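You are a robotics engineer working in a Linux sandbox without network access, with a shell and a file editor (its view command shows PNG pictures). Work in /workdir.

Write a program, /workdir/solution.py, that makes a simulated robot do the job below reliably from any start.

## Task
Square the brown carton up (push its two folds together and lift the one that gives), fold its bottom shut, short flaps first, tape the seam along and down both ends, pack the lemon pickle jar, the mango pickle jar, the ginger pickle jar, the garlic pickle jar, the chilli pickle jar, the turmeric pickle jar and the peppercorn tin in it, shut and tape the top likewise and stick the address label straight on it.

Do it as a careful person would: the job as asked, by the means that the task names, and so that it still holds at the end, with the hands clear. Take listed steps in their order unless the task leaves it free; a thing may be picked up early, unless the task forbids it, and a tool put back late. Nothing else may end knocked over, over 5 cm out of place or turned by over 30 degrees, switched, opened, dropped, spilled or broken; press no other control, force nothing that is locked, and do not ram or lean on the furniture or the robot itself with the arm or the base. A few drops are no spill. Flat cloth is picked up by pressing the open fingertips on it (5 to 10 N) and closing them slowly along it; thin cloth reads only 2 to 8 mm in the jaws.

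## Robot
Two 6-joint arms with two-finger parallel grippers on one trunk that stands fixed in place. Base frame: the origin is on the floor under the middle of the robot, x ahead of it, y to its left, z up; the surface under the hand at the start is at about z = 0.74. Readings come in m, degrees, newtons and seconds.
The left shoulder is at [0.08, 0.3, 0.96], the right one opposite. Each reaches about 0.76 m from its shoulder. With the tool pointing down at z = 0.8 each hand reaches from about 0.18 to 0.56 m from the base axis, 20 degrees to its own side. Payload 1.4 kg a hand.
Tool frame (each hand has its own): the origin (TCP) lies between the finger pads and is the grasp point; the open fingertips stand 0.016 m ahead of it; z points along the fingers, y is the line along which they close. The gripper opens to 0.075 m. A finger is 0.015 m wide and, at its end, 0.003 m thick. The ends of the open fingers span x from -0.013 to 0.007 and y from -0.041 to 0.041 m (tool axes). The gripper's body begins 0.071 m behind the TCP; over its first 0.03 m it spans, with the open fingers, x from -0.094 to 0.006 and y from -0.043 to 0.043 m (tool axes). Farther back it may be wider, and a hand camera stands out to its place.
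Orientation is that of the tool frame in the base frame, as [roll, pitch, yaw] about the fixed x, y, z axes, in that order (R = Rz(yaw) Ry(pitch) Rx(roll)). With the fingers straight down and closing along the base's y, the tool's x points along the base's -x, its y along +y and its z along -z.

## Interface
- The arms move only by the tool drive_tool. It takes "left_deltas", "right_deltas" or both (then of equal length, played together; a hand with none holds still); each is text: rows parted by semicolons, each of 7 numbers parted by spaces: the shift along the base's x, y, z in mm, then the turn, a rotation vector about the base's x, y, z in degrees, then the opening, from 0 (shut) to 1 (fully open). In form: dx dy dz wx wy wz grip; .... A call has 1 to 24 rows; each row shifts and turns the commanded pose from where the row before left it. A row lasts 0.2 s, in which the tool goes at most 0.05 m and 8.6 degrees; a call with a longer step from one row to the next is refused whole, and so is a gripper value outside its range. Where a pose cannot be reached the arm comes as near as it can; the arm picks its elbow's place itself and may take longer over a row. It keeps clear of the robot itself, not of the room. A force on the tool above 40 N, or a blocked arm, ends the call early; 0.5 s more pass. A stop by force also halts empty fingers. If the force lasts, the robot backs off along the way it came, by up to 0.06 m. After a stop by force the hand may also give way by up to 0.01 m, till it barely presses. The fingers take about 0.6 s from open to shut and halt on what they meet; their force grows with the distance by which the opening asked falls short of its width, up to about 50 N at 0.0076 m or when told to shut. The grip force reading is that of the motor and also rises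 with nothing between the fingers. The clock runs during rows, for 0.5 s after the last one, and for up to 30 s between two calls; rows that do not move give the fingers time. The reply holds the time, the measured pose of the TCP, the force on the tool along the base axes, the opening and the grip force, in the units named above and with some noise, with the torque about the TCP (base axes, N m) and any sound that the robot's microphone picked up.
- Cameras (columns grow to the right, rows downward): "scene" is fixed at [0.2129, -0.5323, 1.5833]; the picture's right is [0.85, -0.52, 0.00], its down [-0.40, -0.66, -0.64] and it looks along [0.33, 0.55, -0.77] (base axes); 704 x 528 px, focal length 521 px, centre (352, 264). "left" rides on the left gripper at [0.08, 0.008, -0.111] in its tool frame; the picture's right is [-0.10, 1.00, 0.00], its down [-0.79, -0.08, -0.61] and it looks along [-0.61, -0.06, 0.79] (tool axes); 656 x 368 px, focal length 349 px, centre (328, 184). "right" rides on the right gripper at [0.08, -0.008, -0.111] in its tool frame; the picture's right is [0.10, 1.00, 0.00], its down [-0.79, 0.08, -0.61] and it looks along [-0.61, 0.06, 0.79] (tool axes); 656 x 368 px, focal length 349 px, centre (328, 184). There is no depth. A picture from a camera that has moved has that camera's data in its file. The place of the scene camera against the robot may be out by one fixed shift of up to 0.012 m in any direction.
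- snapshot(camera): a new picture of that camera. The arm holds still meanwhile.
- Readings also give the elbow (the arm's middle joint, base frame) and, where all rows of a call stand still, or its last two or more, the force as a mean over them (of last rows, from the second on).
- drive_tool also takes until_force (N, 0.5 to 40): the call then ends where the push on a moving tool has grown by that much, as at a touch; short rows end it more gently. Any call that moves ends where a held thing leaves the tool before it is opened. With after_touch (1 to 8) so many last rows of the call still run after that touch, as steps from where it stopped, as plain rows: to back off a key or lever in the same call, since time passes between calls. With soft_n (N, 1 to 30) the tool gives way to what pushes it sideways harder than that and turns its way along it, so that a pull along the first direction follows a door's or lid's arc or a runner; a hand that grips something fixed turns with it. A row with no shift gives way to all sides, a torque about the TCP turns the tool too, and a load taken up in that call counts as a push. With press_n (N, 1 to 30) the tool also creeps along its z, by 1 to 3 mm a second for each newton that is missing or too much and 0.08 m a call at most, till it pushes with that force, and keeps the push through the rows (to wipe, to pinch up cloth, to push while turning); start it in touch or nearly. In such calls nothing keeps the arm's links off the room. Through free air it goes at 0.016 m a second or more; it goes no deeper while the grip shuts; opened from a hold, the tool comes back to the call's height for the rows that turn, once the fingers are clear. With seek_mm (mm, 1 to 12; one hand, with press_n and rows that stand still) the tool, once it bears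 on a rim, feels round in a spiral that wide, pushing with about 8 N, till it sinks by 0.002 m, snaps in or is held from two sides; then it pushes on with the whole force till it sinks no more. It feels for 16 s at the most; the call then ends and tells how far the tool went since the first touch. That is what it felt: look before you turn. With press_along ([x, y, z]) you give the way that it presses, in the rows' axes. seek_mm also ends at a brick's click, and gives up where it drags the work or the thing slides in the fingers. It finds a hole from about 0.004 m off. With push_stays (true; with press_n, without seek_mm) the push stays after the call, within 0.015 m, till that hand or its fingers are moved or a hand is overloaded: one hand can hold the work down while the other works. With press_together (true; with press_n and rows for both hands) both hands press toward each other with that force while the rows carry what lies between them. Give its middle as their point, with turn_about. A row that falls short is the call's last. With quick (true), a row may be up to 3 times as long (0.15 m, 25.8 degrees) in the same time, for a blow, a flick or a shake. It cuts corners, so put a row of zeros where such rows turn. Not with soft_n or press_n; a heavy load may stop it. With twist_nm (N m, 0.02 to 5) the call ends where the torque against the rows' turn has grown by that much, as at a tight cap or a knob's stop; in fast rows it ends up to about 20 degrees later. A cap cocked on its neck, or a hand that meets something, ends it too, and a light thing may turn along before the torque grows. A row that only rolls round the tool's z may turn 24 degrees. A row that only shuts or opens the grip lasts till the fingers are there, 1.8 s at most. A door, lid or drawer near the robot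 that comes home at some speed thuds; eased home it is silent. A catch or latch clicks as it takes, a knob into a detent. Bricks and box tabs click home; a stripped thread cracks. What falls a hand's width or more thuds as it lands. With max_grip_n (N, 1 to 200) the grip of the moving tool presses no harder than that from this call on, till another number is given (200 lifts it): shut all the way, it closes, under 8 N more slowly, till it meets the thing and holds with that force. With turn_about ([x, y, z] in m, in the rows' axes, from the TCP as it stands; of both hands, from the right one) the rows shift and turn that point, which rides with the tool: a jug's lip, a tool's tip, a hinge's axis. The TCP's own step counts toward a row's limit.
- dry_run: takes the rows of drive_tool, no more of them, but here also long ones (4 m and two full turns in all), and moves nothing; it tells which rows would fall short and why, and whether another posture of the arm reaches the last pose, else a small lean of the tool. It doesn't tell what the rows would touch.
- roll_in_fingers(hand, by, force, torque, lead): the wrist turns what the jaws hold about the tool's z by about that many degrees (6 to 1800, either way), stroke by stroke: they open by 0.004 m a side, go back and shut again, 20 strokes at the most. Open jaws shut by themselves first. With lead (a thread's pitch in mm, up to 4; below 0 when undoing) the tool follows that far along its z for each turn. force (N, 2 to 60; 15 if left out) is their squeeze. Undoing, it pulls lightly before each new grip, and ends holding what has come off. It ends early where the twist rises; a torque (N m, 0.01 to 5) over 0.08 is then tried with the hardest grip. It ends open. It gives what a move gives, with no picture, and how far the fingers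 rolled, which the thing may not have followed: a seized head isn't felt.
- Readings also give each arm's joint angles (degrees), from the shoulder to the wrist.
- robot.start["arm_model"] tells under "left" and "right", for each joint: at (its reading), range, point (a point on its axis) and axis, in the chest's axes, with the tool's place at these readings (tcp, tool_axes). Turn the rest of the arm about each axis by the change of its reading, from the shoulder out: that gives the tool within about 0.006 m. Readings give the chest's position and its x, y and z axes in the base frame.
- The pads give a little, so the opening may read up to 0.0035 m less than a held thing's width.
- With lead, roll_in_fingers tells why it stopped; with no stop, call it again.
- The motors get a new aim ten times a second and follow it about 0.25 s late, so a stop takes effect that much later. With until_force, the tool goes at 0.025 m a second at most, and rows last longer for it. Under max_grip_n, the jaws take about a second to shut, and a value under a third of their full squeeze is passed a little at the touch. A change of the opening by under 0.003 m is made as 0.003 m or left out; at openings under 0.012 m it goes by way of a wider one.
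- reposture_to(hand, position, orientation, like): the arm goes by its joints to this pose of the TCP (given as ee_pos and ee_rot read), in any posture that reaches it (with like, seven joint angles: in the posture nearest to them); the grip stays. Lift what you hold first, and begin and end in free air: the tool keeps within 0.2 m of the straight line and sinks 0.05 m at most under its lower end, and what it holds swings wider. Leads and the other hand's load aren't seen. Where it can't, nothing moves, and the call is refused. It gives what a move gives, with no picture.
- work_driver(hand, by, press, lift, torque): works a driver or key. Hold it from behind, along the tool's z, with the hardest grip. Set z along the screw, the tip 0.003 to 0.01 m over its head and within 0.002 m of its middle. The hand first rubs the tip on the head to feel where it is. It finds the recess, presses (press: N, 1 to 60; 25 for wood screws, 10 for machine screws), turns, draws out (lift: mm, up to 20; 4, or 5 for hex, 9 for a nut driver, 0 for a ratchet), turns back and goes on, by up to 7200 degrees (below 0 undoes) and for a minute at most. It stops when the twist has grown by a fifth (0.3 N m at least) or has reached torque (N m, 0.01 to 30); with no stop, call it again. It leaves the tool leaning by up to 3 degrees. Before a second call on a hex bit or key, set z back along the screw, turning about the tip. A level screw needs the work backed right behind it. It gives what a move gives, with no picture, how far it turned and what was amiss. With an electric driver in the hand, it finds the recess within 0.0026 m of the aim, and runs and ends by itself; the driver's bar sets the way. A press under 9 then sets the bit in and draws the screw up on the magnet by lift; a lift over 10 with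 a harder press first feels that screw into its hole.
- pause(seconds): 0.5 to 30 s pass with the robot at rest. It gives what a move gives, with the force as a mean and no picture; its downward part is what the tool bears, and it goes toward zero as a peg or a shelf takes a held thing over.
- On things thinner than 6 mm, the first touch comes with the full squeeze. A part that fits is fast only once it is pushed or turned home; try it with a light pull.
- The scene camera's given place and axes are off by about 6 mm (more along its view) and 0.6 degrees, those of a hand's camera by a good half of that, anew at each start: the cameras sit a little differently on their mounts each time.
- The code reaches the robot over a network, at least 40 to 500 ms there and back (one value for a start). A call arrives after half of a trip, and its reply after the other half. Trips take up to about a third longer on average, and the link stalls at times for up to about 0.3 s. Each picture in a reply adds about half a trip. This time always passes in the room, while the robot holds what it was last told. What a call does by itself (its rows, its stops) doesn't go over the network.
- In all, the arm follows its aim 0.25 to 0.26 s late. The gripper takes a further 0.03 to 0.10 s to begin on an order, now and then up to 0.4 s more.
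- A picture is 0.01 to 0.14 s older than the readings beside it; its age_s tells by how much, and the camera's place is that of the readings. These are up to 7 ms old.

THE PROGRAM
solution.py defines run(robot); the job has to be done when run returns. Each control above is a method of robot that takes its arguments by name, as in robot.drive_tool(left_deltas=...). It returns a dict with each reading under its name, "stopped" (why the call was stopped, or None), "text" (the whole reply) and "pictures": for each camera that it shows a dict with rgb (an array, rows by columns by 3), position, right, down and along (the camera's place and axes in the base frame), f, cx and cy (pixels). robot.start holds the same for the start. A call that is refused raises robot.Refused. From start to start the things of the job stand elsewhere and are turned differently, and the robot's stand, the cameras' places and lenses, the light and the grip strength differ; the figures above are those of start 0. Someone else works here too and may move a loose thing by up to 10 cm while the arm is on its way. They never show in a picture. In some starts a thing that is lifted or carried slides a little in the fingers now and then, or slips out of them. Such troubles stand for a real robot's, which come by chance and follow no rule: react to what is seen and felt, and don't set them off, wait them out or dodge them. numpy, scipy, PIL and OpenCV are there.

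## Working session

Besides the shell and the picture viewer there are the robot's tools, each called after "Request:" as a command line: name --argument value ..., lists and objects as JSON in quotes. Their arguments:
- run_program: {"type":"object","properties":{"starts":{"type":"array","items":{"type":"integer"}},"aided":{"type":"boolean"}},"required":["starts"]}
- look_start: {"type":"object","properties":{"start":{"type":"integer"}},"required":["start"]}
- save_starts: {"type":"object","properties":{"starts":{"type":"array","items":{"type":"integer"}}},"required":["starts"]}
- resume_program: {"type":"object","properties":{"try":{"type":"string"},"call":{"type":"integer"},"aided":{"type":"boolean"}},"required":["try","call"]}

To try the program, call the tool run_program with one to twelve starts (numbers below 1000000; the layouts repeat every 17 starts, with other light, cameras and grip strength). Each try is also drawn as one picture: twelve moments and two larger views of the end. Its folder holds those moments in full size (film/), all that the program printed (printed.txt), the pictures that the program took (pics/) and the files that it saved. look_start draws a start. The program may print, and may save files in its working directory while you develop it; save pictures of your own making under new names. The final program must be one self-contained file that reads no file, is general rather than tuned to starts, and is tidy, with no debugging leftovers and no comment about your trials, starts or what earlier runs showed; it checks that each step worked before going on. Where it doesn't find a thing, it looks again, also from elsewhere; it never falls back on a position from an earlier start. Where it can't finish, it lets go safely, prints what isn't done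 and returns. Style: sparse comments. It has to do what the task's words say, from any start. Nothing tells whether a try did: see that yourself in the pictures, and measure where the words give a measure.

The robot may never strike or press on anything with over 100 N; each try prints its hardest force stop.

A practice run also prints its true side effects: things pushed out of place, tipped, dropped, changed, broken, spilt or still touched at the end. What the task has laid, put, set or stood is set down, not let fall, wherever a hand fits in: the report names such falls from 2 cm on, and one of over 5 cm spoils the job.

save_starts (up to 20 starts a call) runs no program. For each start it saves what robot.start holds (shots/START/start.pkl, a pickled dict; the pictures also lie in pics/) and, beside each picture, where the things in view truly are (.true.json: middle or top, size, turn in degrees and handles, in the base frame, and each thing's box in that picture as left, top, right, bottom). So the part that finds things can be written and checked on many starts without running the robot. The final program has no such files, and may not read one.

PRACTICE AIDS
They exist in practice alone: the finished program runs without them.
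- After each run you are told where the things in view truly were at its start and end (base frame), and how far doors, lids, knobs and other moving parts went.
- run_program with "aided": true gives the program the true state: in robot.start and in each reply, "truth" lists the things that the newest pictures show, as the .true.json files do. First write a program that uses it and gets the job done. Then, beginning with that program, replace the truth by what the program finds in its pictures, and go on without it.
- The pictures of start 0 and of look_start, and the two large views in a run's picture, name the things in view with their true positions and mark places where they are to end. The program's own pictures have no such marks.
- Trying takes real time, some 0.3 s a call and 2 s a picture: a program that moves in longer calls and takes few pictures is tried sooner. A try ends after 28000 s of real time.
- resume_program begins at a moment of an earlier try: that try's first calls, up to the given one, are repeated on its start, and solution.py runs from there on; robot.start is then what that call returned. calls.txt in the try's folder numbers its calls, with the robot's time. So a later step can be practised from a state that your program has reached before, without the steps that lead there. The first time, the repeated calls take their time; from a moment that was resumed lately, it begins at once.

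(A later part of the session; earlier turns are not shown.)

Request:
run_program --starts '[48,51,52,54,58,59,60,62,63,64,66,67]' --aided true

```text
start 48: the program ran to its end; ended at 1220 s after 687 calls; force stops 0; side effects: none; picture: runs/106_start48/film.png
truly, at the start (base frame, m): brown carton middle [0.385, 0.06, 0.742], turned -59.0 degrees; lemon pickle jar middle [0.442, 0.264, 0.775], turned 56.0 degrees; brown carton inside top [0.349, 0.038, 0.823], turned -59.0 degrees; mango pickle jar middle [0.442, 0.372, 0.775], turned 156.0 degrees; ginger pickle jar middle [0.332, 0.242, 0.775], turned 112.0 degrees; garlic pickle jar middle [0.573, 0.392, 0.775], turned -70.0 degrees; chilli pickle jar middle [0.537, 0.306, 0.775], turned 110.0 degrees; turmeric pickle jar middle [0.302, 0.32, 0.775], turned 3.0 degrees; peppercorn tin middle [0.582, 0.077, 0.766], turned -100.0 degrees; address label middle [0.679, -0.308, 0.815], turned -76.0 degrees; brown carton left bottom flap middle [0.297, 0.041, 0.748], turned to 0.0 degrees (shut 90.0, open 0.0); brown carton front bottom flap middle [0.309, 0.013, 0.742], turned to 0.0 degrees (shut 90.0, open 0.0); brown carton left wall middle [0.369, 0.085, 0.748], turned to 2.0 degrees (shut 90.0, open 0.0); brown carton back bottom flap middle [0.393, -0.123, 0.751], turned to 0.0 degrees (shut 90.0, open 0.0); brown carton left top flap middle [0.442, 0.13, 0.748], turned to 0.0 degrees (shut 90.0, open 0.0); brown carton right bottom flap middle [0.412, -0.147, 0.745], turned to -0.0 degrees (shut 90.0, open 0.0)
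truly, at the end (base frame, m): brown carton middle [0.387, -0.121, 0.79], turned 137.0 degrees; address label middle [0.415, -0.074, 0.84], turned -131.0 degrees; red tape gun middle [0.432, -0.375, 0.769], turned 1.0 degrees; lemon half middle [0.435, -0.585, 0.757], turned -90.0 degrees; lemon coaster middle [0.435, -0.585, 0.743], turned -90.0 degrees; brown carton left top flap middle [0.493, -0.108, 0.834], turned to 89.9 degrees (shut 90.0, open 0.0); brown carton front top flap middle [0.415, -0.091, 0.838], turned to 90.2 degrees (shut 90.0, open 0.0); slatted press cage middle [0.345, -0.65, 0.768], turned -90.0 degrees; brown carton left wall middle [0.524, -0.135, 0.79], turned to 88.9 degrees (shut 90.0, open 0.0); brown carton right top flap middle [0.389, -0.011, 0.834], turned to 89.9 degrees (shut 90.0, open 0.0); brown carton right wall middle [0.359, 0.016, 0.79], turned to 88.9 degrees (shut 90.0, open 0.0); wooden plunger middle [0.525, -0.635, 0.765], turned -90.0 degrees
truly, parts that move: brown carton left bottom flap turns from 90 (shut) to 0 (open) degrees: 0 at the start, -1.8 to 164.8 on the way, 89.7 at the end; brown carton front bottom flap turns from 90 (shut) to 0 (open) degrees: 0 at the start, -6.7 to 90.3 on the way, 90 at the end; brown carton left wall turns from 90 (shut) to 0 (open) degrees: 2 at the start, 2 to 135 on the way, 88.9 at the end; brown carton back bottom flap turns from 90 (shut) to 0 (open) degrees: 0 at the start, -16.5 to 90.5 on the way, 90 at the end; brown carton left top flap turns from 90 (shut) to 0 (open) degrees: 0 at the start, -4.2 to 100.3 on the way, 89.9 at the end; brown carton right bottom flap turns from 90 (shut) to 0 (open) degrees: -0 at the start, -0 to 169.1 on the way, 89.7 at the end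; brown carton back wall turns from 90 (shut) to 0 (open) degrees: 178 at the start, 45 to 178 on the way, 91.1 at the end; brown carton right wall turns from 90 (shut) to 0 (open) degrees: 2 at the start, 2 to 135 on the way, 88.9 at the end
Trouble: stopped in row 7 (left hand): the held thing left the tool; the commanded pose is now the measured one
Trouble: the controller broke the call off; the robot may have moved
done to press the label down

start 51: the program ran to its end; ended at 1009 s after 624 calls; force stops 0; side effects: none; picture: runs/106_start51/film.png
truly, at the start (base frame, m): brown carton middle [0.401, 0.014, 0.742], turned -78.0 degrees; lemon pickle jar middle [0.308, 0.204, 0.775], turned 126.0 degrees; brown carton inside top [0.36, 0.005, 0.824], turned -78.0 degrees; mango pickle jar middle [0.564, 0.45, 0.775], turned 49.0 degrees; ginger pickle jar middle [0.432, 0.452, 0.775], turned 179.0 degrees; garlic pickle jar middle [0.304, 0.289, 0.775], turned 35.0 degrees; chilli pickle jar middle [0.623, 0.077, 0.775], turned -30.0 degrees; turmeric pickle jar middle [0.412, 0.331, 0.775], turned 7.0 degrees; peppercorn tin middle [0.55, 0.165, 0.766], turned -175.0 degrees; address label middle [0.766, -0.304, 0.815], turned -66.0 degrees; brown carton left bottom flap middle [0.312, 0.026, 0.748], turned to 0.0 degrees (shut 90.0, open 0.0); brown carton front bottom flap middle [0.315, -0.004, 0.742], turned to -0.0 degrees (shut 90.0, open 0.0); brown carton left wall middle [0.395, 0.044, 0.748], turned to 2.0 degrees (shut 90.0, open 0.0); brown carton back bottom flap middle [0.349, -0.161, 0.751], turned to 0.0 degrees (shut 90.0, open 0.0); brown carton right bottom flap middle [0.359, -0.189, 0.745], turned to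 -0.0 degrees (shut 90.0, open 0.0); brown carton back wall middle [0.435, -0.142, 0.751], turned to 178.0 degrees (shut 90.0, open 0.0)
truly, at the end (base frame, m): brown carton middle [0.388, -0.119, 0.79], turned 137.0 degrees; address label middle [0.414, -0.072, 0.84], turned -132.0 degrees; red tape gun middle [0.432, -0.377, 0.769], turned 0.0 degrees; lemon half middle [0.435, -0.585, 0.757], turned -90.0 degrees; lemon coaster middle [0.435, -0.585, 0.743], turned -90.0 degrees; brown carton left top flap middle [0.495, -0.108, 0.834], turned to 89.9 degrees (shut 90.0, open 0.0); brown carton front top flap middle [0.416, -0.089, 0.838], turned to 90.2 degrees (shut 90.0, open 0.0); slatted press cage middle [0.345, -0.65, 0.768], turned -90.0 degrees; brown carton left wall middle [0.525, -0.135, 0.79], turned to 89.0 degrees (shut 90.0, open 0.0); brown carton right top flap middle [0.392, -0.009, 0.834], turned to 89.9 degrees (shut 90.0, open 0.0); brown carton right wall middle [0.362, 0.018, 0.79], turned to 89.0 degrees (shut 90.0, open 0.0); wooden plunger middle [0.525, -0.635, 0.765], turned -90.0 degrees
truly, parts that move: brown carton left bottom flap turns from 90 (shut) to 0 (open) degrees: 0 at the start, -0.4 to 166 on the way, 89.9 at the end; brown carton front bottom flap turns from 90 (shut) to 0 (open) degrees: -0 at the start, -3.6 to 90.3 on the way, 90 at the end; brown carton left wall turns from 90 (shut) to 0 (open) degrees: 2 at the start, 2 to 135 on the way, 89 at the end; brown carton back bottom flap turns from 90 (shut) to 0 (open) degrees: 0 at the start, -15.6 to 90.4 on the way, 90.2 at the end; brown carton right bottom flap turns from 90 (shut) to 0 (open) degrees: -0 at the start, -0 to 169.7 on the way, 89.7 at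 the end; brown carton back wall turns from 90 (shut) to 0 (open) degrees: 178 at the start, 45 to 178 on the way, 91 at the end; brown carton left top flap turns from 90 (shut) to 0 (open) degrees: 0 at the start, -2.2 to 99.3 on the way, 89.9 at the end; brown carton front top flap turns from 90 (shut) to 0 (open) degrees: -0 at the start, -0.1 to 90.3 on the way, 90.2 at the end
done to press the label down

start 52: the program ran to its end; ended at 1079 s after 616 calls; force stops 0; side effects: none; picture: runs/106_start52/film.png
truly, at the start (base frame, m): brown carton middle [0.396, -0.011, 0.742], turned -100.0 degrees; lemon pickle jar middle [0.498, 0.161, 0.775], turned 104.0 degrees; brown carton inside top [0.354, -0.003, 0.823], turned -100.0 degrees; mango pickle jar middle [0.265, 0.215, 0.775], turned 162.0 degrees; ginger pickle jar middle [0.386, 0.178, 0.775], turned -117.0 degrees; garlic pickle jar middle [0.505, 0.296, 0.775], turned 149.0 degrees; chilli pickle jar middle [0.585, 0.089, 0.775], turned -107.0 degrees; turmeric pickle jar middle [0.619, 0.296, 0.775], turned 59.0 degrees; peppercorn tin middle [0.579, -0.012, 0.766], turned 5.0 degrees; address label middle [0.649, -0.354, 0.815], turned -66.0 degrees; brown carton back bottom flap middle [0.28, -0.152, 0.751], turned to 0.0 degrees (shut 90.0, open 0.0); brown carton front bottom flap middle [0.308, 0.005, 0.742], turned to 0.0 degrees (shut 90.0, open 0.0); brown carton right bottom flap middle [0.278, -0.182, 0.745], turned to -0.0 degrees (shut 90.0, open 0.0); brown carton left bottom flap middle [0.318, 0.034, 0.748], turned to 0.0 degrees (shut 90.0, open 0.0); brown carton back wall middle [0.367, -0.168, 0.751], turned to 178.0 degrees (shut 90.0, open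 0.0); brown carton left wall middle [0.401, 0.019, 0.748], turned to 2.0 degrees (shut 90.0, open 0.0)
truly, at the end (base frame, m): brown carton middle [0.407, -0.135, 0.79], turned 138.0 degrees; address label middle [0.432, -0.093, 0.84], turned -133.0 degrees; red tape gun middle [0.38, -0.424, 0.769], turned 2.0 degrees; brown carton front top flap middle [0.434, -0.105, 0.838], turned to 90.2 degrees (shut 90.0, open 0.0); brown carton left top flap middle [0.513, -0.121, 0.834], turned to 89.9 degrees (shut 90.0, open 0.0); lemon half middle [0.385, -0.635, 0.757], turned -90.0 degrees; lemon coaster middle [0.385, -0.635, 0.743], turned -90.0 degrees; brown carton left wall middle [0.544, -0.148, 0.79], turned to 88.9 degrees (shut 90.0, open 0.0); label feeder middle [0.673, -0.343, 0.777], turned -66.0 degrees
truly, parts that move: brown carton back bottom flap turns from 90 (shut) to 0 (open) degrees: 0 at the start, -14.2 to 90.4 on the way, 90 at the end; brown carton front bottom flap turns from 90 (shut) to 0 (open) degrees: 0 at the start, -1.6 to 90.3 on the way, 90 at the end; brown carton right bottom flap turns from 90 (shut) to 0 (open) degrees: -0 at the start, -0 to 170.1 on the way, 89.7 at the end; brown carton left bottom flap turns from 90 (shut) to 0 (open) degrees: 0 at the start, -1.4 to 165.3 on the way, 89.7 at the end; brown carton back wall turns from 90 (shut) to 0 (open) degrees: 178 at the start, 45 to 178 on the way, 91.1 at the end; brown carton left wall turns from 90 (shut) to 0 (open) degrees: 2 at the start, 2 to 135 on the way, 88.9 at the end; brown carton left top flap turns from 90 (shut) to 0 (open) degrees: 0 at the start, -2 to 98.1 on the way, 89.9 at the end; brown carton front top flap turns from 90 (shut) to 0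 (open) degrees: 0 at the start, -1.3 to 90.3 on the way, 90.2 at the end
done to press the label down

start 54: the program ran to its end; ended at 1675 s after 893 calls; force stops 0; side effects: none; picture: runs/106_start54/film.png
truly, at the start (base frame, m): brown carton middle [0.365, 0.053, 0.742], turned -57.0 degrees; lemon pickle jar middle [0.65, -0.012, 0.775], turned 153.0 degrees; brown carton inside top [0.33, 0.031, 0.823], turned -57.0 degrees; mango pickle jar middle [0.331, 0.281, 0.775], turned -77.0 degrees; ginger pickle jar middle [0.423, 0.238, 0.775], turned 60.0 degrees; garlic pickle jar middle [0.454, 0.375, 0.775], turned 16.0 degrees; chilli pickle jar middle [0.622, 0.294, 0.775], turned -133.0 degrees; turmeric pickle jar middle [0.539, 0.199, 0.775], turned 169.0 degrees; peppercorn tin middle [0.65, 0.205, 0.766], turned 170.0 degrees; address label middle [0.667, -0.34, 0.815], turned -90.0 degrees; brown carton front bottom flap middle [0.291, 0.005, 0.742], turned to 0.0 degrees (shut 90.0, open 0.0); brown carton left bottom flap middle [0.278, 0.033, 0.748], turned to 0.0 degrees (shut 90.0, open 0.0); brown carton back bottom flap middle [0.377, -0.129, 0.751], turned to 0.0 degrees (shut 90.0, open 0.0); brown carton right bottom flap middle [0.396, -0.153, 0.745], turned to -0.0 degrees (shut 90.0, open 0.0); brown carton left wall middle [0.349, 0.079, 0.748], turned to 2.0 degrees (shut 90.0, open 0.0); brown carton left top flap middle [0.421, 0.124, 0.748], turned to 0.0 degrees (shut 90.0, open 0.0)
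truly, at the end (base frame, m): brown carton middle [0.337, -0.022, 0.79], turned 137.0 degrees; lemon pickle jar middle [0.436, -0.003, 0.782], turned 177.0 degrees; mango pickle jar middle [0.334, 0.099, 0.782], turned -118.0 degrees; ginger pickle jar middle [0.39, -0.023, 0.782], turned 117.0 degrees; garlic pickle jar middle [0.458, 0.049, 0.782], turned -52.0 degrees; turmeric pickle jar middle [0.467, 0.463, 0.765], turned 35.0 degrees; peppercorn tin middle [0.516, 0.518, 0.761], turned 43.0 degrees; address label middle [0.667, -0.34, 0.815], turned -90.0 degrees; brown carton right top flap middle [0.309, 0.116, 0.875], turned to 0.2 degrees (shut 90.0, open 0.0); red tape gun middle [0.42, -0.379, 0.769], turned 51.0 degrees; brown carton back top flap middle [0.443, 0.101, 0.879], turned to 1.3 degrees (shut 90.0, open 0.0); brown carton right wall middle [0.309, 0.116, 0.79], turned to 87.6 degrees (shut 90.0, open 0.0); lemon half middle [0.435, -0.585, 0.757], turned -90.0 degrees; brown carton front top flap middle [0.337, -0.022, 0.879], turned to 0.2 degrees (shut 90.0, open 0.0); lemon coaster middle [0.435, -0.585, 0.743], turned -90.0 degrees; slatted press cage middle [0.345, -0.65, 0.768], turned -90.0 degrees
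truly, parts that move: brown carton front bottom flap turns from 90 (shut) to 0 (open) degrees: 0 at the start, -5.9 to 90.4 on the way, 90.2 at the end; brown carton left bottom flap turns from 90 (shut) to 0 (open) degrees: 0 at the start, -1.4 to 166.2 on the way, 89.8 at the end; brown carton back bottom flap turns from 90 (shut) to 0 (open) degrees: 0 at the start, -16.4 to 90.4 on the way, 90.1 at the end; brown carton right bottom flap turns from 90 (shut) to 0 (open) degrees: -0 at the start, -0 to 168.1 on the way, 89.9 at the end; brown carton left wall turns from 90 (shut) to 0 (open) degrees: 2 at the start, 2 to 135 on the way, 87.6 at the end; brown carton left top flap turns from 90 (shut) to 0 (open) degrees: 0 at the start, -2.2 to 3.2 on the way, -1.5 at the end; brown carton back wall turns from 90 (shut) to 0 (open) degrees: 178 at the start, 45 to 178 on the way, 92.4 at the end; brown carton front top flap turns from 90 (shut) to 0 (open) degrees: 0 at the start, -0.1 to 2.4 on the way, 0.2 at the end
Trouble: stopped in row 4 (right hand): the arm was blocked; the commanded pose is now the measured one
Trouble: stopped in row 4 (left hand): the held thing left the tool; the commanded pose is now the measured one
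Trouble: the lemon pickle jar cannot be stood up again
Trouble: there is no room to take the turmeric pickle jar
Trouble: there is no room to take the turmeric pickle jar
Trouble: there is no room to take the turmeric pickle jar
GAVE UP at pack the goods

start 58: the program ran to its end; ended at 1311 s after 842 calls; force stops 0; side effects: none; picture: runs/106_start58/film.png
truly, at the start (base frame, m): brown carton middle [0.354, 0.014, 0.742], turned -97.0 degrees; lemon pickle jar middle [0.316, 0.182, 0.775], turned 49.0 degrees; brown carton inside top [0.312, 0.019, 0.823], turned -97.0 degrees; mango pickle jar middle [0.218, 0.178, 0.775], turned 94.0 degrees; ginger pickle jar middle [0.57, 0.338, 0.775], turned 62.0 degrees; garlic pickle jar middle [0.319, 0.27, 0.775], turned -85.0 degrees; chilli pickle jar middle [0.578, 0.047, 0.775], turned 136.0 degrees; turmeric pickle jar middle [0.424, 0.223, 0.775], turned 19.0 degrees; peppercorn tin middle [0.557, -0.058, 0.766], turned 88.0 degrees; address label middle [0.686, -0.374, 0.815], turned -72.0 degrees; brown carton back bottom flap middle [0.247, -0.134, 0.751], turned to 0.0 degrees (shut 90.0, open 0.0); brown carton front bottom flap middle [0.265, 0.025, 0.742], turned to 0.0 degrees (shut 90.0, open 0.0); brown carton back wall middle [0.335, -0.145, 0.751], turned to 178.0 degrees (shut 90.0, open 0.0); brown carton left bottom flap middle [0.273, 0.054, 0.748], turned to 0.0 degrees (shut 90.0, open 0.0); brown carton right bottom flap middle [0.247, -0.165, 0.745], turned to -0.0 degrees (shut 90.0, open 0.0); brown carton left wall middle [0.357, 0.044, 0.748], turned to 2.0 degrees (shut 90.0, open 0.0)
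truly, at the end (base frame, m): brown carton middle [0.395, -0.12, 0.79], turned 140.0 degrees; address label middle [0.414, -0.082, 0.84], turned -132.0 degrees; red tape gun middle [0.391, -0.427, 0.769], turned 1.0 degrees; brown carton front top flap middle [0.422, -0.089, 0.838], turned to 90.2 degrees (shut 90.0, open 0.0); brown carton left top flap middle [0.501, -0.103, 0.834], turned to 89.9 degrees (shut 90.0, open 0.0); lemon half middle [0.385, -0.635, 0.757], turned -90.0 degrees; lemon coaster middle [0.385, -0.635, 0.743], turned -90.0 degrees; brown carton right top flap middle [0.393, -0.01, 0.834], turned to 89.9 degrees (shut 90.0, open 0.0); brown carton right wall middle [0.362, 0.016, 0.79], turned to 88.9 degrees (shut 90.0, open 0.0); brown carton left wall middle [0.532, -0.129, 0.79], turned to 88.9 degrees (shut 90.0, open 0.0)
truly, parts that move: brown carton back bottom flap turns from 90 (shut) to 0 (open) degrees: 0 at the start, -17.8 to 90.4 on the way, 90.1 at the end; brown carton front bottom flap turns from 90 (shut) to 0 (open) degrees: 0 at the start, -2.6 to 90.4 on the way, 90 at the end; brown carton back wall turns from 90 (shut) to 0 (open) degrees: 178 at the start, 45 to 178 on the way, 91.1 at the end; brown carton left bottom flap turns from 90 (shut) to 0 (open) degrees: 0 at the start, 0 to 165.4 on the way, 89.8 at the end; brown carton right bottom flap turns from 90 (shut) to 0 (open) degrees: -0 at the start, -0 to 168.6 on the way, 89.7 at the end; brown carton left wall turns from 90 (shut) to 0 (open) degrees: 2 at the start, 2 to 135 on the way, 88.9 at the end; brown carton left top flap turns from 90 (shut) to 0 (open) degrees: 0 at the start, -4.4 to 99.2 on the way, 89.9 at the end; brown carton front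 top flap turns from 90 (shut) to 0 (open) degrees: 0 at the start, -0.7 to 90.3 on the way, 90.2 at the end
Trouble: stopped in row 8 (left hand): the held thing left the tool; the commanded pose is now the measured one
done to press the label down

start 59: the program ran to its end; ended at 1075 s after 610 calls; force stops 0; side effects: none; picture: runs/106_start59/film.png
truly, at the start (base frame, m): brown carton middle [0.375, -0.027, 0.742], turned -61.0 degrees; lemon pickle jar middle [0.339, 0.362, 0.775], turned 78.0 degrees; brown carton inside top [0.338, -0.048, 0.823], turned -61.0 degrees; mango pickle jar middle [0.379, 0.249, 0.775], turned -146.0 degrees; ginger pickle jar middle [0.583, 0.085, 0.775], turned 6.0 degrees; garlic pickle jar middle [0.424, 0.152, 0.775], turned 40.0 degrees; chilli pickle jar middle [0.256, 0.143, 0.775], turned 9.0 degrees; turmeric pickle jar middle [0.439, 0.407, 0.775], turned -126.0 degrees; peppercorn tin middle [0.46, 0.305, 0.766], turned 83.0 degrees; address label middle [0.654, -0.331, 0.815], turned -82.0 degrees; brown carton left bottom flap middle [0.286, -0.042, 0.748], turned to 0.0 degrees (shut 90.0, open 0.0); brown carton front bottom flap middle [0.297, -0.07, 0.742], turned to 0.0 degrees (shut 90.0, open 0.0); brown carton left wall middle [0.36, -0.001, 0.748], turned to 2.0 degrees (shut 90.0, open 0.0); brown carton back bottom flap middle [0.374, -0.21, 0.751], turned to 0.0 degrees (shut 90.0, open 0.0); brown carton back wall middle [0.452, -0.167, 0.751], turned to 178.0 degrees (shut 90.0, open 0.0); brown carton right bottom flap middle [0.392, -0.235, 0.745], turned to -0.0 degrees (shut 90.0, open 0.0)
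truly, at the end (base frame, m): brown carton middle [0.4, -0.123, 0.79], turned 137.0 degrees; address label middle [0.424, -0.076, 0.84], turned -134.0 degrees; red tape gun middle [0.381, -0.422, 0.769], turned 1.0 degrees; brown carton front top flap middle [0.428, -0.094, 0.838], turned to 90.2 degrees (shut 90.0, open 0.0); brown carton left top flap middle [0.507, -0.112, 0.834], turned to 89.9 degrees (shut 90.0, open 0.0); lemon half middle [0.385, -0.635, 0.757], turned -90.0 degrees; lemon coaster middle [0.385, -0.635, 0.743], turned -90.0 degrees; brown carton left wall middle [0.537, -0.139, 0.79], turned to 88.9 degrees (shut 90.0, open 0.0); label feeder middle [0.68, -0.328, 0.777], turned -82.0 degrees; brown carton right top flap middle [0.404, -0.014, 0.834], turned to 89.9 degrees (shut 90.0, open 0.0); brown carton right wall middle [0.374, 0.014, 0.79], turned to 88.9 degrees (shut 90.0, open 0.0); wooden plunger middle [0.475, -0.685, 0.765], turned -90.0 degrees
truly, parts that move: brown carton left bottom flap turns from 90 (shut) to 0 (open) degrees: 0 at the start, -0.5 to 164.2 on the way, 89.7 at the end; brown carton front bottom flap turns from 90 (shut) to 0 (open) degrees: 0 at the start, -5.7 to 90.3 on the way, 90 at the end; brown carton left wall turns from 90 (shut) to 0 (open) degrees: 2 at the start, 2 to 135 on the way, 88.9 at the end; brown carton back bottom flap turns from 90 (shut) to 0 (open) degrees: 0 at the start, -14.4 to 90.4 on the way, 90 at the end; brown carton back wall turns from 90 (shut) to 0 (open) degrees: 178 at the start, 45 to 178 on the way, 91.1 at the end; brown carton right bottom flap turns from 90 (shut) to 0 (open) degrees: -0 at the start, -0 to 169.1 on the way, 89.7 at the end; brown carton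 left top flap turns from 90 (shut) to 0 (open) degrees: 0 at the start, -1.6 to 98.8 on the way, 89.9 at the end; brown carton front top flap turns from 90 (shut) to 0 (open) degrees: 0 at the start, -0.5 to 90.3 on the way, 90.2 at the end
done to press the label down

start 60: the program ran to its end; ended at 1183 s after 698 calls; force stops 1, the hardest at 40 N; side effects: none; picture: runs/106_start60/film.png
truly, at the start (base frame, m): brown carton middle [0.435, 0.03, 0.742], turned -90.0 degrees; lemon pickle jar middle [0.304, 0.19, 0.775], turned 159.0 degrees; brown carton inside top [0.393, 0.03, 0.823], turned -90.0 degrees; mango pickle jar middle [0.59, 0.232, 0.775], turned -38.0 degrees; ginger pickle jar middle [0.498, 0.222, 0.775], turned 166.0 degrees; garlic pickle jar middle [0.527, 0.393, 0.775], turned 61.0 degrees; chilli pickle jar middle [0.62, 0.017, 0.775], turned 95.0 degrees; turmeric pickle jar middle [0.489, 0.304, 0.775], turned -109.0 degrees; peppercorn tin middle [0.64, -0.089, 0.766], turned -167.0 degrees; address label middle [0.65, -0.31, 0.815], turned -90.0 degrees; brown carton back bottom flap middle [0.346, -0.13, 0.751], turned to 0.0 degrees (shut 90.0, open 0.0); brown carton right bottom flap middle [0.35, -0.16, 0.745], turned to -0.0 degrees (shut 90.0, open 0.0); brown carton front bottom flap middle [0.346, 0.03, 0.742], turned to 0.0 degrees (shut 90.0, open 0.0); brown carton left bottom flap middle [0.35, 0.06, 0.748], turned to 0.0 degrees (shut 90.0, open 0.0); brown carton back wall middle [0.435, -0.13, 0.751], turned to 178.0 degrees (shut 90.0, open 0.0); brown carton left wall middle [0.435, 0.06, 0.748], turned to 2.0 degrees (shut 90.0, open 0.0)
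truly, at the end (base frame, m): brown carton middle [0.399, -0.127, 0.79], turned 137.0 degrees; address label middle [0.416, -0.072, 0.84], turned -133.0 degrees; red tape gun middle [0.429, -0.371, 0.769], turned 1.0 degrees; lemon half middle [0.435, -0.585, 0.757], turned -90.0 degrees; brown carton front top flap middle [0.426, -0.097, 0.838], turned to 90.2 degrees (shut 90.0, open 0.0); lemon coaster middle [0.435, -0.585, 0.743], turned -90.0 degrees; brown carton left top flap middle [0.505, -0.116, 0.834], turned to 89.9 degrees (shut 90.0, open 0.0); slatted press cage middle [0.345, -0.65, 0.768], turned -90.0 degrees; brown carton left wall middle [0.535, -0.143, 0.79], turned to 88.9 degrees (shut 90.0, open 0.0); label feeder middle [0.676, -0.31, 0.777], turned -90.0 degrees; wooden plunger middle [0.525, -0.635, 0.765], turned -90.0 degrees; brown carton right top flap middle [0.402, -0.017, 0.834], turned to 89.9 degrees (shut 90.0, open 0.0); brown carton right wall middle [0.372, 0.01, 0.79], turned to 88.9 degrees (shut 90.0, open 0.0)
truly, parts that move: brown carton back bottom flap turns from 90 (shut) to 0 (open) degrees: 0 at the start, -13.6 to 90.5 on the way, 90 at the end; brown carton right bottom flap turns from 90 (shut) to 0 (open) degrees: -0 at the start, -0 to 168.4 on the way, 89.7 at the end; brown carton front bottom flap turns from 90 (shut) to 0 (open) degrees: 0 at the start, -0.3 to 90.4 on the way, 90 at the end; brown carton left bottom flap turns from 90 (shut) to 0 (open) degrees: 0 at the start, -0.8 to 165.6 on the way, 89.7 at the end; brown carton back wall turns from 90 (shut) to 0 (open) degrees: 178 at the start, 45 to 178 on the way, 91.1 at the end; brown carton left wall turns from 90 (shut) to 0 (open) degrees: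 2 at the start, 2 to 135 on the way, 88.9 at the end; brown carton left top flap turns from 90 (shut) to 0 (open) degrees: 0 at the start, -1.9 to 98.1 on the way, 89.9 at the end; brown carton front top flap turns from 90 (shut) to 0 (open) degrees: 0 at the start, -0.9 to 90.3 on the way, 90.2 at the end
Trouble: the carton has not turned over
Trouble: stopped in row 1 (right hand): the force on the tool passed its limit at 40 N (the readings are from after the stop); the commanded pose is now the measured one
done to press the label down

start 62: the program ran to its end; ended at 1071 s after 629 calls; force stops 0; side effects: none; picture: runs/106_start62/film.png
truly, at the start (base frame, m): brown carton middle [0.475, 0.006, 0.742], turned -101.0 degrees; lemon pickle jar middle [0.309, 0.192, 0.775], turned -137.0 degrees; brown carton inside top [0.434, 0.013, 0.824], turned -101.0 degrees; mango pickle jar middle [0.397, 0.37, 0.775], turned -34.0 degrees; ginger pickle jar middle [0.48, 0.359, 0.775], turned 13.0 degrees; garlic pickle jar middle [0.606, 0.123, 0.775], turned -96.0 degrees; chilli pickle jar middle [0.637, -0.006, 0.775], turned 4.0 degrees; turmeric pickle jar middle [0.67, 0.308, 0.775], turned -163.0 degrees; peppercorn tin middle [0.465, 0.23, 0.766], turned 60.0 degrees; address label middle [0.646, -0.319, 0.815], turned -100.0 degrees; brown carton back bottom flap middle [0.359, -0.135, 0.751], turned to 0.0 degrees (shut 90.0, open 0.0); brown carton right bottom flap middle [0.357, -0.166, 0.745], turned to -0.0 degrees (shut 90.0, open 0.0); brown carton front bottom flap middle [0.388, 0.022, 0.742], turned to -0.0 degrees (shut 90.0, open 0.0); brown carton left bottom flap middle [0.397, 0.051, 0.748], turned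 to 0.0 degrees (shut 90.0, open 0.0); brown carton back wall middle [0.446, -0.152, 0.751], turned to 178.0 degrees (shut 90.0, open 0.0); brown carton right wall middle [0.441, -0.181, 0.745], turned to 2.0 degrees (shut 90.0, open 0.0)
truly, at the end (base frame, m): brown carton middle [0.397, -0.112, 0.79], turned 137.0 degrees; address label middle [0.424, -0.068, 0.84], turned -131.0 degrees; red tape gun middle [0.429, -0.424, 0.769], turned 0.0 degrees; brown carton front top flap middle [0.424, -0.082, 0.838], turned to 90.2 degrees (shut 90.0, open 0.0); brown carton left top flap middle [0.503, -0.1, 0.834], turned to 89.9 degrees (shut 90.0, open 0.0); lemon half middle [0.435, -0.635, 0.757], turned -90.0 degrees; lemon coaster middle [0.435, -0.635, 0.743], turned -90.0 degrees; brown carton right top flap middle [0.399, -0.002, 0.834], turned to 89.9 degrees (shut 90.0, open 0.0); label feeder middle [0.672, -0.323, 0.777], turned -100.0 degrees; brown carton right wall middle [0.369, 0.025, 0.79], turned to 89.0 degrees (shut 90.0, open 0.0); brown carton left wall middle [0.534, -0.127, 0.79], turned to 89.0 degrees (shut 90.0, open 0.0); slatted press cage middle [0.345, -0.7, 0.768], turned -90.0 degrees
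truly, parts that move: brown carton back bottom flap turns from 90 (shut) to 0 (open) degrees: 0 at the start, -12 to 90.5 on the way, 90 at the end; brown carton right bottom flap turns from 90 (shut) to 0 (open) degrees: -0 at the start, -0 to 170.3 on the way, 89.7 at the end; brown carton front bottom flap turns from 90 (shut) to 0 (open) degrees: -0 at the start, -2.5 to 90.3 on the way, 90 at the end; brown carton left bottom flap turns from 90 (shut) to 0 (open) degrees: 0 at the start, -1.6 to 166.4 on the way, 89.7 at the end; brown carton back wall turns from 90 (shut) to 0 (open) degrees: 178 at the start, 45 to 178 on the way, 91 at the end; brown carton right wall turns from 90 (shut) to 0 (open) degrees: 2 at the start, 2 to 135 on the way, 89 at the end; brown carton left wall turns from 90 (shut) to 0 (open) degrees: 2 at the start, 2 to 135 on the way, 89 at the end; brown carton left top flap turns from 90 (shut) to 0 (open) degrees: 0 at the start, -4.5 to 99.4 on the way, 89.9 at the end
done to press the label down

start 63: the program ran to its end; ended at 988 s after 681 calls; force stops 0; side effects: none; picture: runs/106_start63/film.png
truly, at the start (base frame, m): brown carton middle [0.449, -0.055, 0.742], turned -83.0 degrees; lemon pickle jar middle [0.316, 0.128, 0.775], turned 96.0 degrees; brown carton inside top [0.407, -0.06, 0.823], turned -83.0 degrees; mango pickle jar middle [0.463, 0.352, 0.775], turned -175.0 degrees; ginger pickle jar middle [0.501, 0.265, 0.775], turned -133.0 degrees; garlic pickle jar middle [0.566, 0.153, 0.775], turned -18.0 degrees; chilli pickle jar middle [0.622, 0.281, 0.775], turned 155.0 degrees; turmeric pickle jar middle [0.674, 0.08, 0.775], turned -58.0 degrees; peppercorn tin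 middle [0.433, 0.132, 0.766], turned 103.0 degrees; address label middle [0.778, -0.341, 0.815], turned -95.0 degrees; brown carton left bottom flap middle [0.361, -0.035, 0.748], turned to 0.0 degrees (shut 90.0, open 0.0); brown carton front bottom flap middle [0.361, -0.066, 0.742], turned to 0.0 degrees (shut 90.0, open 0.0); brown carton back bottom flap middle [0.381, -0.224, 0.751], turned to 0.0 degrees (shut 90.0, open 0.0); brown carton left wall middle [0.445, -0.025, 0.748], turned to 2.0 degrees (shut 90.0, open 0.0); brown carton right bottom flap middle [0.389, -0.254, 0.745], turned to -0.0 degrees (shut 90.0, open 0.0); brown carton back wall middle [0.469, -0.213, 0.751], turned to 178.0 degrees (shut 90.0, open 0.0)
truly, at the end (base frame, m): brown carton middle [0.392, -0.114, 0.79], turned 138.0 degrees; address label middle [0.408, -0.064, 0.84], turned -132.0 degrees; red tape gun middle [0.482, -0.424, 0.769], turned 0.0 degrees; brown carton left top flap middle [0.498, -0.101, 0.834], turned to 89.9 degrees (shut 90.0, open 0.0); brown carton front top flap middle [0.419, -0.084, 0.838], turned to 90.2 degrees (shut 90.0, open 0.0); lemon half middle [0.485, -0.635, 0.757], turned -90.0 degrees; brown carton left wall middle [0.529, -0.128, 0.79], turned to 89.0 degrees (shut 90.0, open 0.0); lemon coaster middle [0.485, -0.635, 0.743], turned -90.0 degrees; brown carton right top flap middle [0.393, -0.005, 0.834], turned to 89.9 degrees (shut 90.0, open 0.0); brown carton right wall middle [0.363, 0.022, 0.79], turned to 89.0 degrees (shut 90.0, open 0.0); slatted press cage middle [0.395, -0.7, 0.768], turned -90.0 degrees
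truly, parts that move: brown carton left bottom flap turns from 90 (shut) to 0 (open) degrees: 0 at the start, -0.9 to 165.4 on the way, 89.8 at the end; brown carton front bottom flap turns from 90 (shut) to 0 (open) degrees: 0 at the start, -2.7 to 90.4 on the way, 90 at the end; brown carton back bottom flap turns from 90 (shut) to 0 (open) degrees: 0 at the start, -15.7 to 90.4 on the way, 90.1 at the end; brown carton left wall turns from 90 (shut) to 0 (open) degrees: 2 at the start, 2 to 135 on the way, 89 at the end; brown carton right bottom flap turns from 90 (shut) to 0 (open) degrees: -0 at the start, -0 to 169.5 on the way, 89.7 at the end; brown carton back wall turns from 90 (shut) to 0 (open) degrees: 178 at the start, 45 to 178 on the way, 91 at the end; brown carton left top flap turns from 90 (shut) to 0 (open) degrees: 0 at the start, -5.2 to 100.4 on the way, 89.9 at the end; brown carton front top flap turns from 90 (shut) to 0 (open) degrees: 0 at the start, -0.7 to 90.3 on the way, 90.2 at the end
Trouble: the carton has not turned over
done to press the label down

start 64: the program ran to its end; ended at 1142 s after 690 calls; force stops 0; side effects: none; picture: runs/106_start64/film.png
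truly, at the start (base frame, m): brown carton middle [0.43, 0.059, 0.742], turned -88.0 degrees; lemon pickle jar middle [0.362, 0.248, 0.775], turned -55.0 degrees; brown carton inside top [0.388, 0.058, 0.824], turned -88.0 degrees; mango pickle jar middle [0.551, 0.419, 0.775], turned -158.0 degrees; ginger pickle jar middle [0.49, 0.27, 0.775], turned -89.0 degrees; garlic pickle jar middle [0.608, 0.16, 0.775], turned -86.0 degrees; chilli pickle jar middle [0.606, 0.021, 0.775], turned 163.0 degrees; turmeric pickle jar middle [0.644, 0.373, 0.775], turned 103.0 degrees; peppercorn tin middle [0.686, 0.144, 0.766], turned -139.0 degrees; address label middle [0.7, -0.26, 0.815], turned -90.0 degrees; brown carton back bottom flap middle [0.346, -0.103, 0.751], turned to 0.0 degrees (shut 90.0, open 0.0); brown carton right bottom flap middle [0.35, -0.133, 0.745], turned to -0.0 degrees (shut 90.0, open 0.0); brown carton front bottom flap middle [0.341, 0.057, 0.742], turned to -0.0 degrees (shut 90.0, open 0.0); brown carton left bottom flap middle [0.344, 0.087, 0.748], turned to 0.0 degrees (shut 90.0, open 0.0); brown carton back wall middle [0.434, -0.101, 0.751], turned to 178.0 degrees (shut 90.0, open 0.0); brown carton right wall middle [0.435, -0.131, 0.745], turned to 2.0 degrees (shut 90.0, open 0.0)
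truly, at the end (base frame, m): brown carton middle [0.395, -0.115, 0.79], turned 138.0 degrees; address label middle [0.422, -0.075, 0.84], turned -132.0 degrees; red tape gun middle [0.477, -0.327, 0.769], turned 0.0 degrees; lemon half middle [0.485, -0.535, 0.757], turned -90.0 degrees; slatted press cage middle [0.395, -0.6, 0.768], turned -90.0 degrees; lemon coaster middle [0.485, -0.535, 0.743], turned -90.0 degrees; brown carton front top flap middle [0.423, -0.085, 0.838], turned to 90.2 degrees (shut 90.0, open 0.0); brown carton left top flap middle [0.501, -0.102, 0.834], turned to 89.9 degrees (shut 90.0, open 0.0); wooden plunger middle [0.575, -0.585, 0.765], turned -90.0 degrees; brown carton right top flap middle [0.397, -0.005, 0.834], turned to 89.9 degrees (shut 90.0, open 0.0); ribbed drain disc middle [0.475, -0.64, 0.746], turned -90.0 degrees; brown carton right wall middle [0.367, 0.022, 0.79], turned to 88.9 degrees (shut 90.0, open 0.0); brown carton left wall middle [0.532, -0.129, 0.79], turned to 88.9 degrees (shut 90.0, open 0.0)
truly, parts that move: brown carton back bottom flap turns from 90 (shut) to 0 (open) degrees: 0 at the start, -16.6 to 90.5 on the way, 90.1 at the end; brown carton right bottom flap turns from 90 (shut) to 0 (open) degrees: -0 at the start, -0 to 170.8 on the way, 93.2 at the end; brown carton front bottom flap turns from 90 (shut) to 0 (open) degrees: -0 at the start, -3.2 to 90.4 on the way, 90 at the end; brown carton left bottom flap turns from 90 (shut) to 0 (open) degrees: 0 at the start, -1 to 164.8 on the way, 89.7 at the end; brown carton back wall turns from 90 (shut) to 0 (open) degrees: 178 at the start, 45 to 178 on the way, 91.1 at the end; brown carton right wall turns from 90 (shut) to 0 (open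) degrees: 2 at the start, 2 to 135 on the way, 88.9 at the end; brown carton left wall turns from 90 (shut) to 0 (open) degrees: 2 at the start, 2 to 135 on the way, 88.9 at the end; brown carton left top flap turns from 90 (shut) to 0 (open) degrees: 0 at the start, -4 to 99.1 on the way, 89.9 at the end
Trouble: the lemon pickle jar is not in the jaws
done to press the label down

start 66: the program ran to its end; ended at 990 s after 603 calls; force stops 0; side effects: none; picture: runs/106_start66/film.png
truly, at the start (base frame, m): brown carton middle [0.438, 0.056, 0.742], turned -72.0 degrees; lemon pickle jar middle [0.324, 0.236, 0.775], turned 138.0 degrees; brown carton inside top [0.398, 0.043, 0.823], turned -72.0 degrees; mango pickle jar middle [0.394, 0.385, 0.775], turned -36.0 degrees; ginger pickle jar middle [0.479, 0.234, 0.775], turned -75.0 degrees; garlic pickle jar middle [0.505, 0.375, 0.775], turned 111.0 degrees; chilli pickle jar middle [0.409, 0.476, 0.775], turned 161.0 degrees; turmeric pickle jar middle [0.591, 0.297, 0.775], turned -91.0 degrees; peppercorn tin middle [0.649, 0.033, 0.766], turned 156.0 degrees; address label middle [0.671, -0.297, 0.815], turned -123.0 degrees; red tape gun middle [0.433, -0.37, 0.769], turned 0.0 degrees; lemon half middle [0.435, -0.585, 0.757], turned -90.0 degrees; lemon coaster middle [0.435, -0.585, 0.743], turned -90.0 degrees; slatted press cage middle [0.345, -0.65, 0.768], turned -90.0 degrees; brown carton left wall middle [0.428, 0.085, 0.748], turned to 2.0 degrees (shut 90.0, open 0.0); brown carton left bottom flap middle [0.348, 0.059, 0.748], turned to 0.0 degrees (shut 90.0, open 0.0)
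truly, at the end (base frame, m): brown carton middle [0.395, -0.116, 0.79], turned 138.0 degrees; address label middle [0.422, -0.071, 0.84], turned -131.0 degrees; red tape gun middle [0.426, -0.372, 0.769], turned 0.0 degrees; lemon half middle [0.435, -0.585, 0.757], turned -90.0 degrees; lemon coaster middle [0.435, -0.585, 0.743], turned -90.0 degrees; brown carton front top flap middle [0.422, -0.085, 0.838], turned to 90.2 degrees (shut 90.0, open 0.0); brown carton left top flap middle [0.501, -0.102, 0.834], turned to 89.9 degrees (shut 90.0, open 0.0); slatted press cage middle [0.345, -0.65, 0.768], turned -90.0 degrees; brown carton right top flap middle [0.396, -0.006, 0.834], turned to 89.9 degrees (shut 90.0, open 0.0); brown carton right wall middle [0.365, 0.021, 0.79], turned to 89.0 degrees (shut 90.0, open 0.0); brown carton left wall middle [0.532, -0.128, 0.79], turned to 89.0 degrees (shut 90.0, open 0.0); wooden plunger middle [0.525, -0.635, 0.765], turned -90.0 degrees; label feeder middle [0.693, -0.311, 0.777], turned -123.0 degrees
truly, parts that move: brown carton left wall turns from 90 (shut) to 0 (open) degrees: 2 at the start, 2 to 109 on the way, 89 at the end; brown carton left bottom flap turns from 90 (shut) to 0 (open) degrees: 0 at the start, -0.6 to 165.9 on the way, 89.7 at the end; brown carton front bottom flap turns from 90 (shut) to 0 (open) degrees: 0 at the start, -6.1 to 90.4 on the way, 90 at the end; brown carton back bottom flap turns from 90 (shut) to 0 (open) degrees: 0 at the start, -15.8 to 90.4 on the way, 90 at the end; brown carton back wall turns from 90 (shut) to 0 (open) degrees: 178 at the start, 45 to 178 on the way, 91 at the end; brown carton right bottom flap turns from 90 (shut) to 0 (open) degrees: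 -0 at the start, -0 to 168.8 on the way, 89.7 at the end; brown carton left top flap turns from 90 (shut) to 0 (open) degrees: 0 at the start, -4.5 to 100.1 on the way, 89.9 at the end; brown carton front top flap turns from 90 (shut) to 0 (open) degrees: 0 at the start, -0.8 to 90.3 on the way, 90.2 at the end
done to press the label down

start 67: the program ran to its end; ended at 998 s after 658 calls; force stops 0; side effects: none; picture: runs/106_start67/film.png
truly, at the start (base frame, m): brown carton middle [0.485, 0.03, 0.742], turned -90.0 degrees; lemon pickle jar middle [0.614, 0.384, 0.775], turned -97.0 degrees; brown carton inside top [0.443, 0.03, 0.823], turned -90.0 degrees; mango pickle jar middle [0.659, 0.267, 0.775], turned -32.0 degrees; ginger pickle jar middle [0.664, 0.148, 0.775], turned 95.0 degrees; garlic pickle jar middle [0.4, 0.392, 0.775], turned -12.0 degrees; chilli pickle jar middle [0.47, 0.221, 0.775], turned 180.0 degrees; turmeric pickle jar middle [0.373, 0.186, 0.775], turned 87.0 degrees; peppercorn tin middle [0.652, -0.042, 0.766], turned -121.0 degrees; address label middle [0.7, -0.31, 0.815], turned -90.0 degrees; brown carton back bottom flap middle [0.396, -0.13, 0.751], turned to 0.0 degrees (shut 90.0, open 0.0); brown carton right bottom flap middle [0.4, -0.16, 0.745], turned to -0.0 degrees (shut 90.0, open 0.0); brown carton front bottom flap middle [0.396, 0.03, 0.742], turned to 0.0 degrees (shut 90.0, open 0.0); brown carton left bottom flap middle [0.4, 0.06, 0.748], turned to 0.0 degrees (shut 90.0, open 0.0); brown carton back wall middle [0.485, -0.13, 0.751], turned to 178.0 degrees (shut 90.0, open 0.0); brown carton right wall middle [0.485, -0.16, 0.745], turned to 2.0 degrees (shut 90.0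, open 0.0)
truly, at the end (base frame, m): brown carton middle [0.374, -0.108, 0.79], turned 134.0 degrees; address label middle [0.393, -0.057, 0.84], turned -136.0 degrees; red tape gun middle [0.48, -0.372, 0.769], turned 1.0 degrees; lemon half middle [0.485, -0.585, 0.757], turned -90.0 degrees; brown carton left top flap middle [0.481, -0.102, 0.834], turned to 89.9 degrees (shut 90.0, open 0.0); lemon coaster middle [0.485, -0.585, 0.743], turned -90.0 degrees; brown carton front top flap middle [0.403, -0.08, 0.838], turned to 90.2 degrees (shut 90.0, open 0.0); slatted press cage middle [0.395, -0.65, 0.768], turned -90.0 degrees; brown carton right top flap middle [0.383, 0.002, 0.834], turned to 89.9 degrees (shut 90.0, open 0.0); brown carton left wall middle [0.51, -0.13, 0.79], turned to 88.9 degrees (shut 90.0, open 0.0); brown carton right wall middle [0.354, 0.03, 0.79], turned to 89.0 degrees (shut 90.0, open 0.0); wooden plunger middle [0.575, -0.635, 0.765], turned -90.0 degrees
truly, parts that move: brown carton back bottom flap turns from 90 (shut) to 0 (open) degrees: 0 at the start, -11.9 to 90.4 on the way, 90 at the end; brown carton right bottom flap turns from 90 (shut) to 0 (open) degrees: -0 at the start, -0 to 168.8 on the way, 89.7 at the end; brown carton front bottom flap turns from 90 (shut) to 0 (open) degrees: 0 at the start, -3.1 to 90.3 on the way, 90 at the end; brown carton left bottom flap turns from 90 (shut) to 0 (open) degrees: 0 at the start, -0.9 to 165.8 on the way, 89.7 at the end; brown carton back wall turns from 90 (shut) to 0 (open) degrees: 178 at the start, 45 to 178 on the way, 91.1 at the end; brown carton right wall turns from 90 (shut) to 0 (open) degrees: 2 at the start, 2 to 135 on the way, 89 at the end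; brown carton left wall turns from 90 (shut) to 0 (open) degrees: 2 at the start, 2 to 135 on the way, 88.9 at the end; brown carton right top flap turns from 90 (shut) to 0 (open) degrees: -0 at the start, -0.4 to 101.1 on the way, 89.9 at the end
Trouble: the controller broke the call off; the robot may have moved
done to press the label down
```

```bash
cd /workdir; grep '!!\|thud' runs/106_start*/notes.txt | cut -c1-230
```

```text
runs/106_start48/notes.txt:!! #397 stopped in row 7 (left hand): the held thing left the tool; the commanded pose is now the measured one [506, 166, 157, 21, 34]
runs/106_start48/notes.txt:!! #660 the controller broke the call off; the robot may have moved [710, 704]
runs/106_start54/notes.txt:!! #75 stopped in row 4 (right hand): the arm was blocked; the commanded pose is now the measured one [262, 232, 214]
runs/106_start54/notes.txt:  [316] {'heard': 'thud'}
runs/106_start54/notes.txt:!! #316 stopped in row 4 (left hand): the held thing left the tool; the commanded pose is now the measured one [506, 173]
runs/106_start54/notes.txt:!! #578 the lemon pickle jar cannot be stood up again [501, 142, 99]
runs/106_start54/notes.txt:!! #857 there is no room to take the turmeric pickle jar [506, 166, 157, 18, 98, 135]
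runs/106_start54/notes.txt:!! #869 there is no room to take the turmeric pickle jar [501, 150, 135]
runs/106_start54/notes.txt:!! #881 there is no room to take the turmeric pickle jar [501, 150, 135]
runs/106_start58/notes.txt:!! #80 stopped in row 8 (left hand): the held thing left the tool; the commanded pose is now the measured one [249, 149, 149, 121, 21, 34]
runs/106_start60/notes.txt:!! #315 the carton has not turned over [498]
runs/106_start60/notes.txt:!! #650 stopped in row 1 (right hand): the force on the tool passed its limit at 40 N (the readings are from after the stop); the commanded pose is now the measured one [710, 690]
runs/106_start63/notes.txt:!! #286 the carton has not turned over [498]
runs/106_start64/notes.txt:!! #97 the lemon pickle jar is not in the jaws [249, 149, 149, 121, 21, 36]
runs/106_start67/notes.txt:!! #631 the controller broke the call off; the robot may have moved [711]
```

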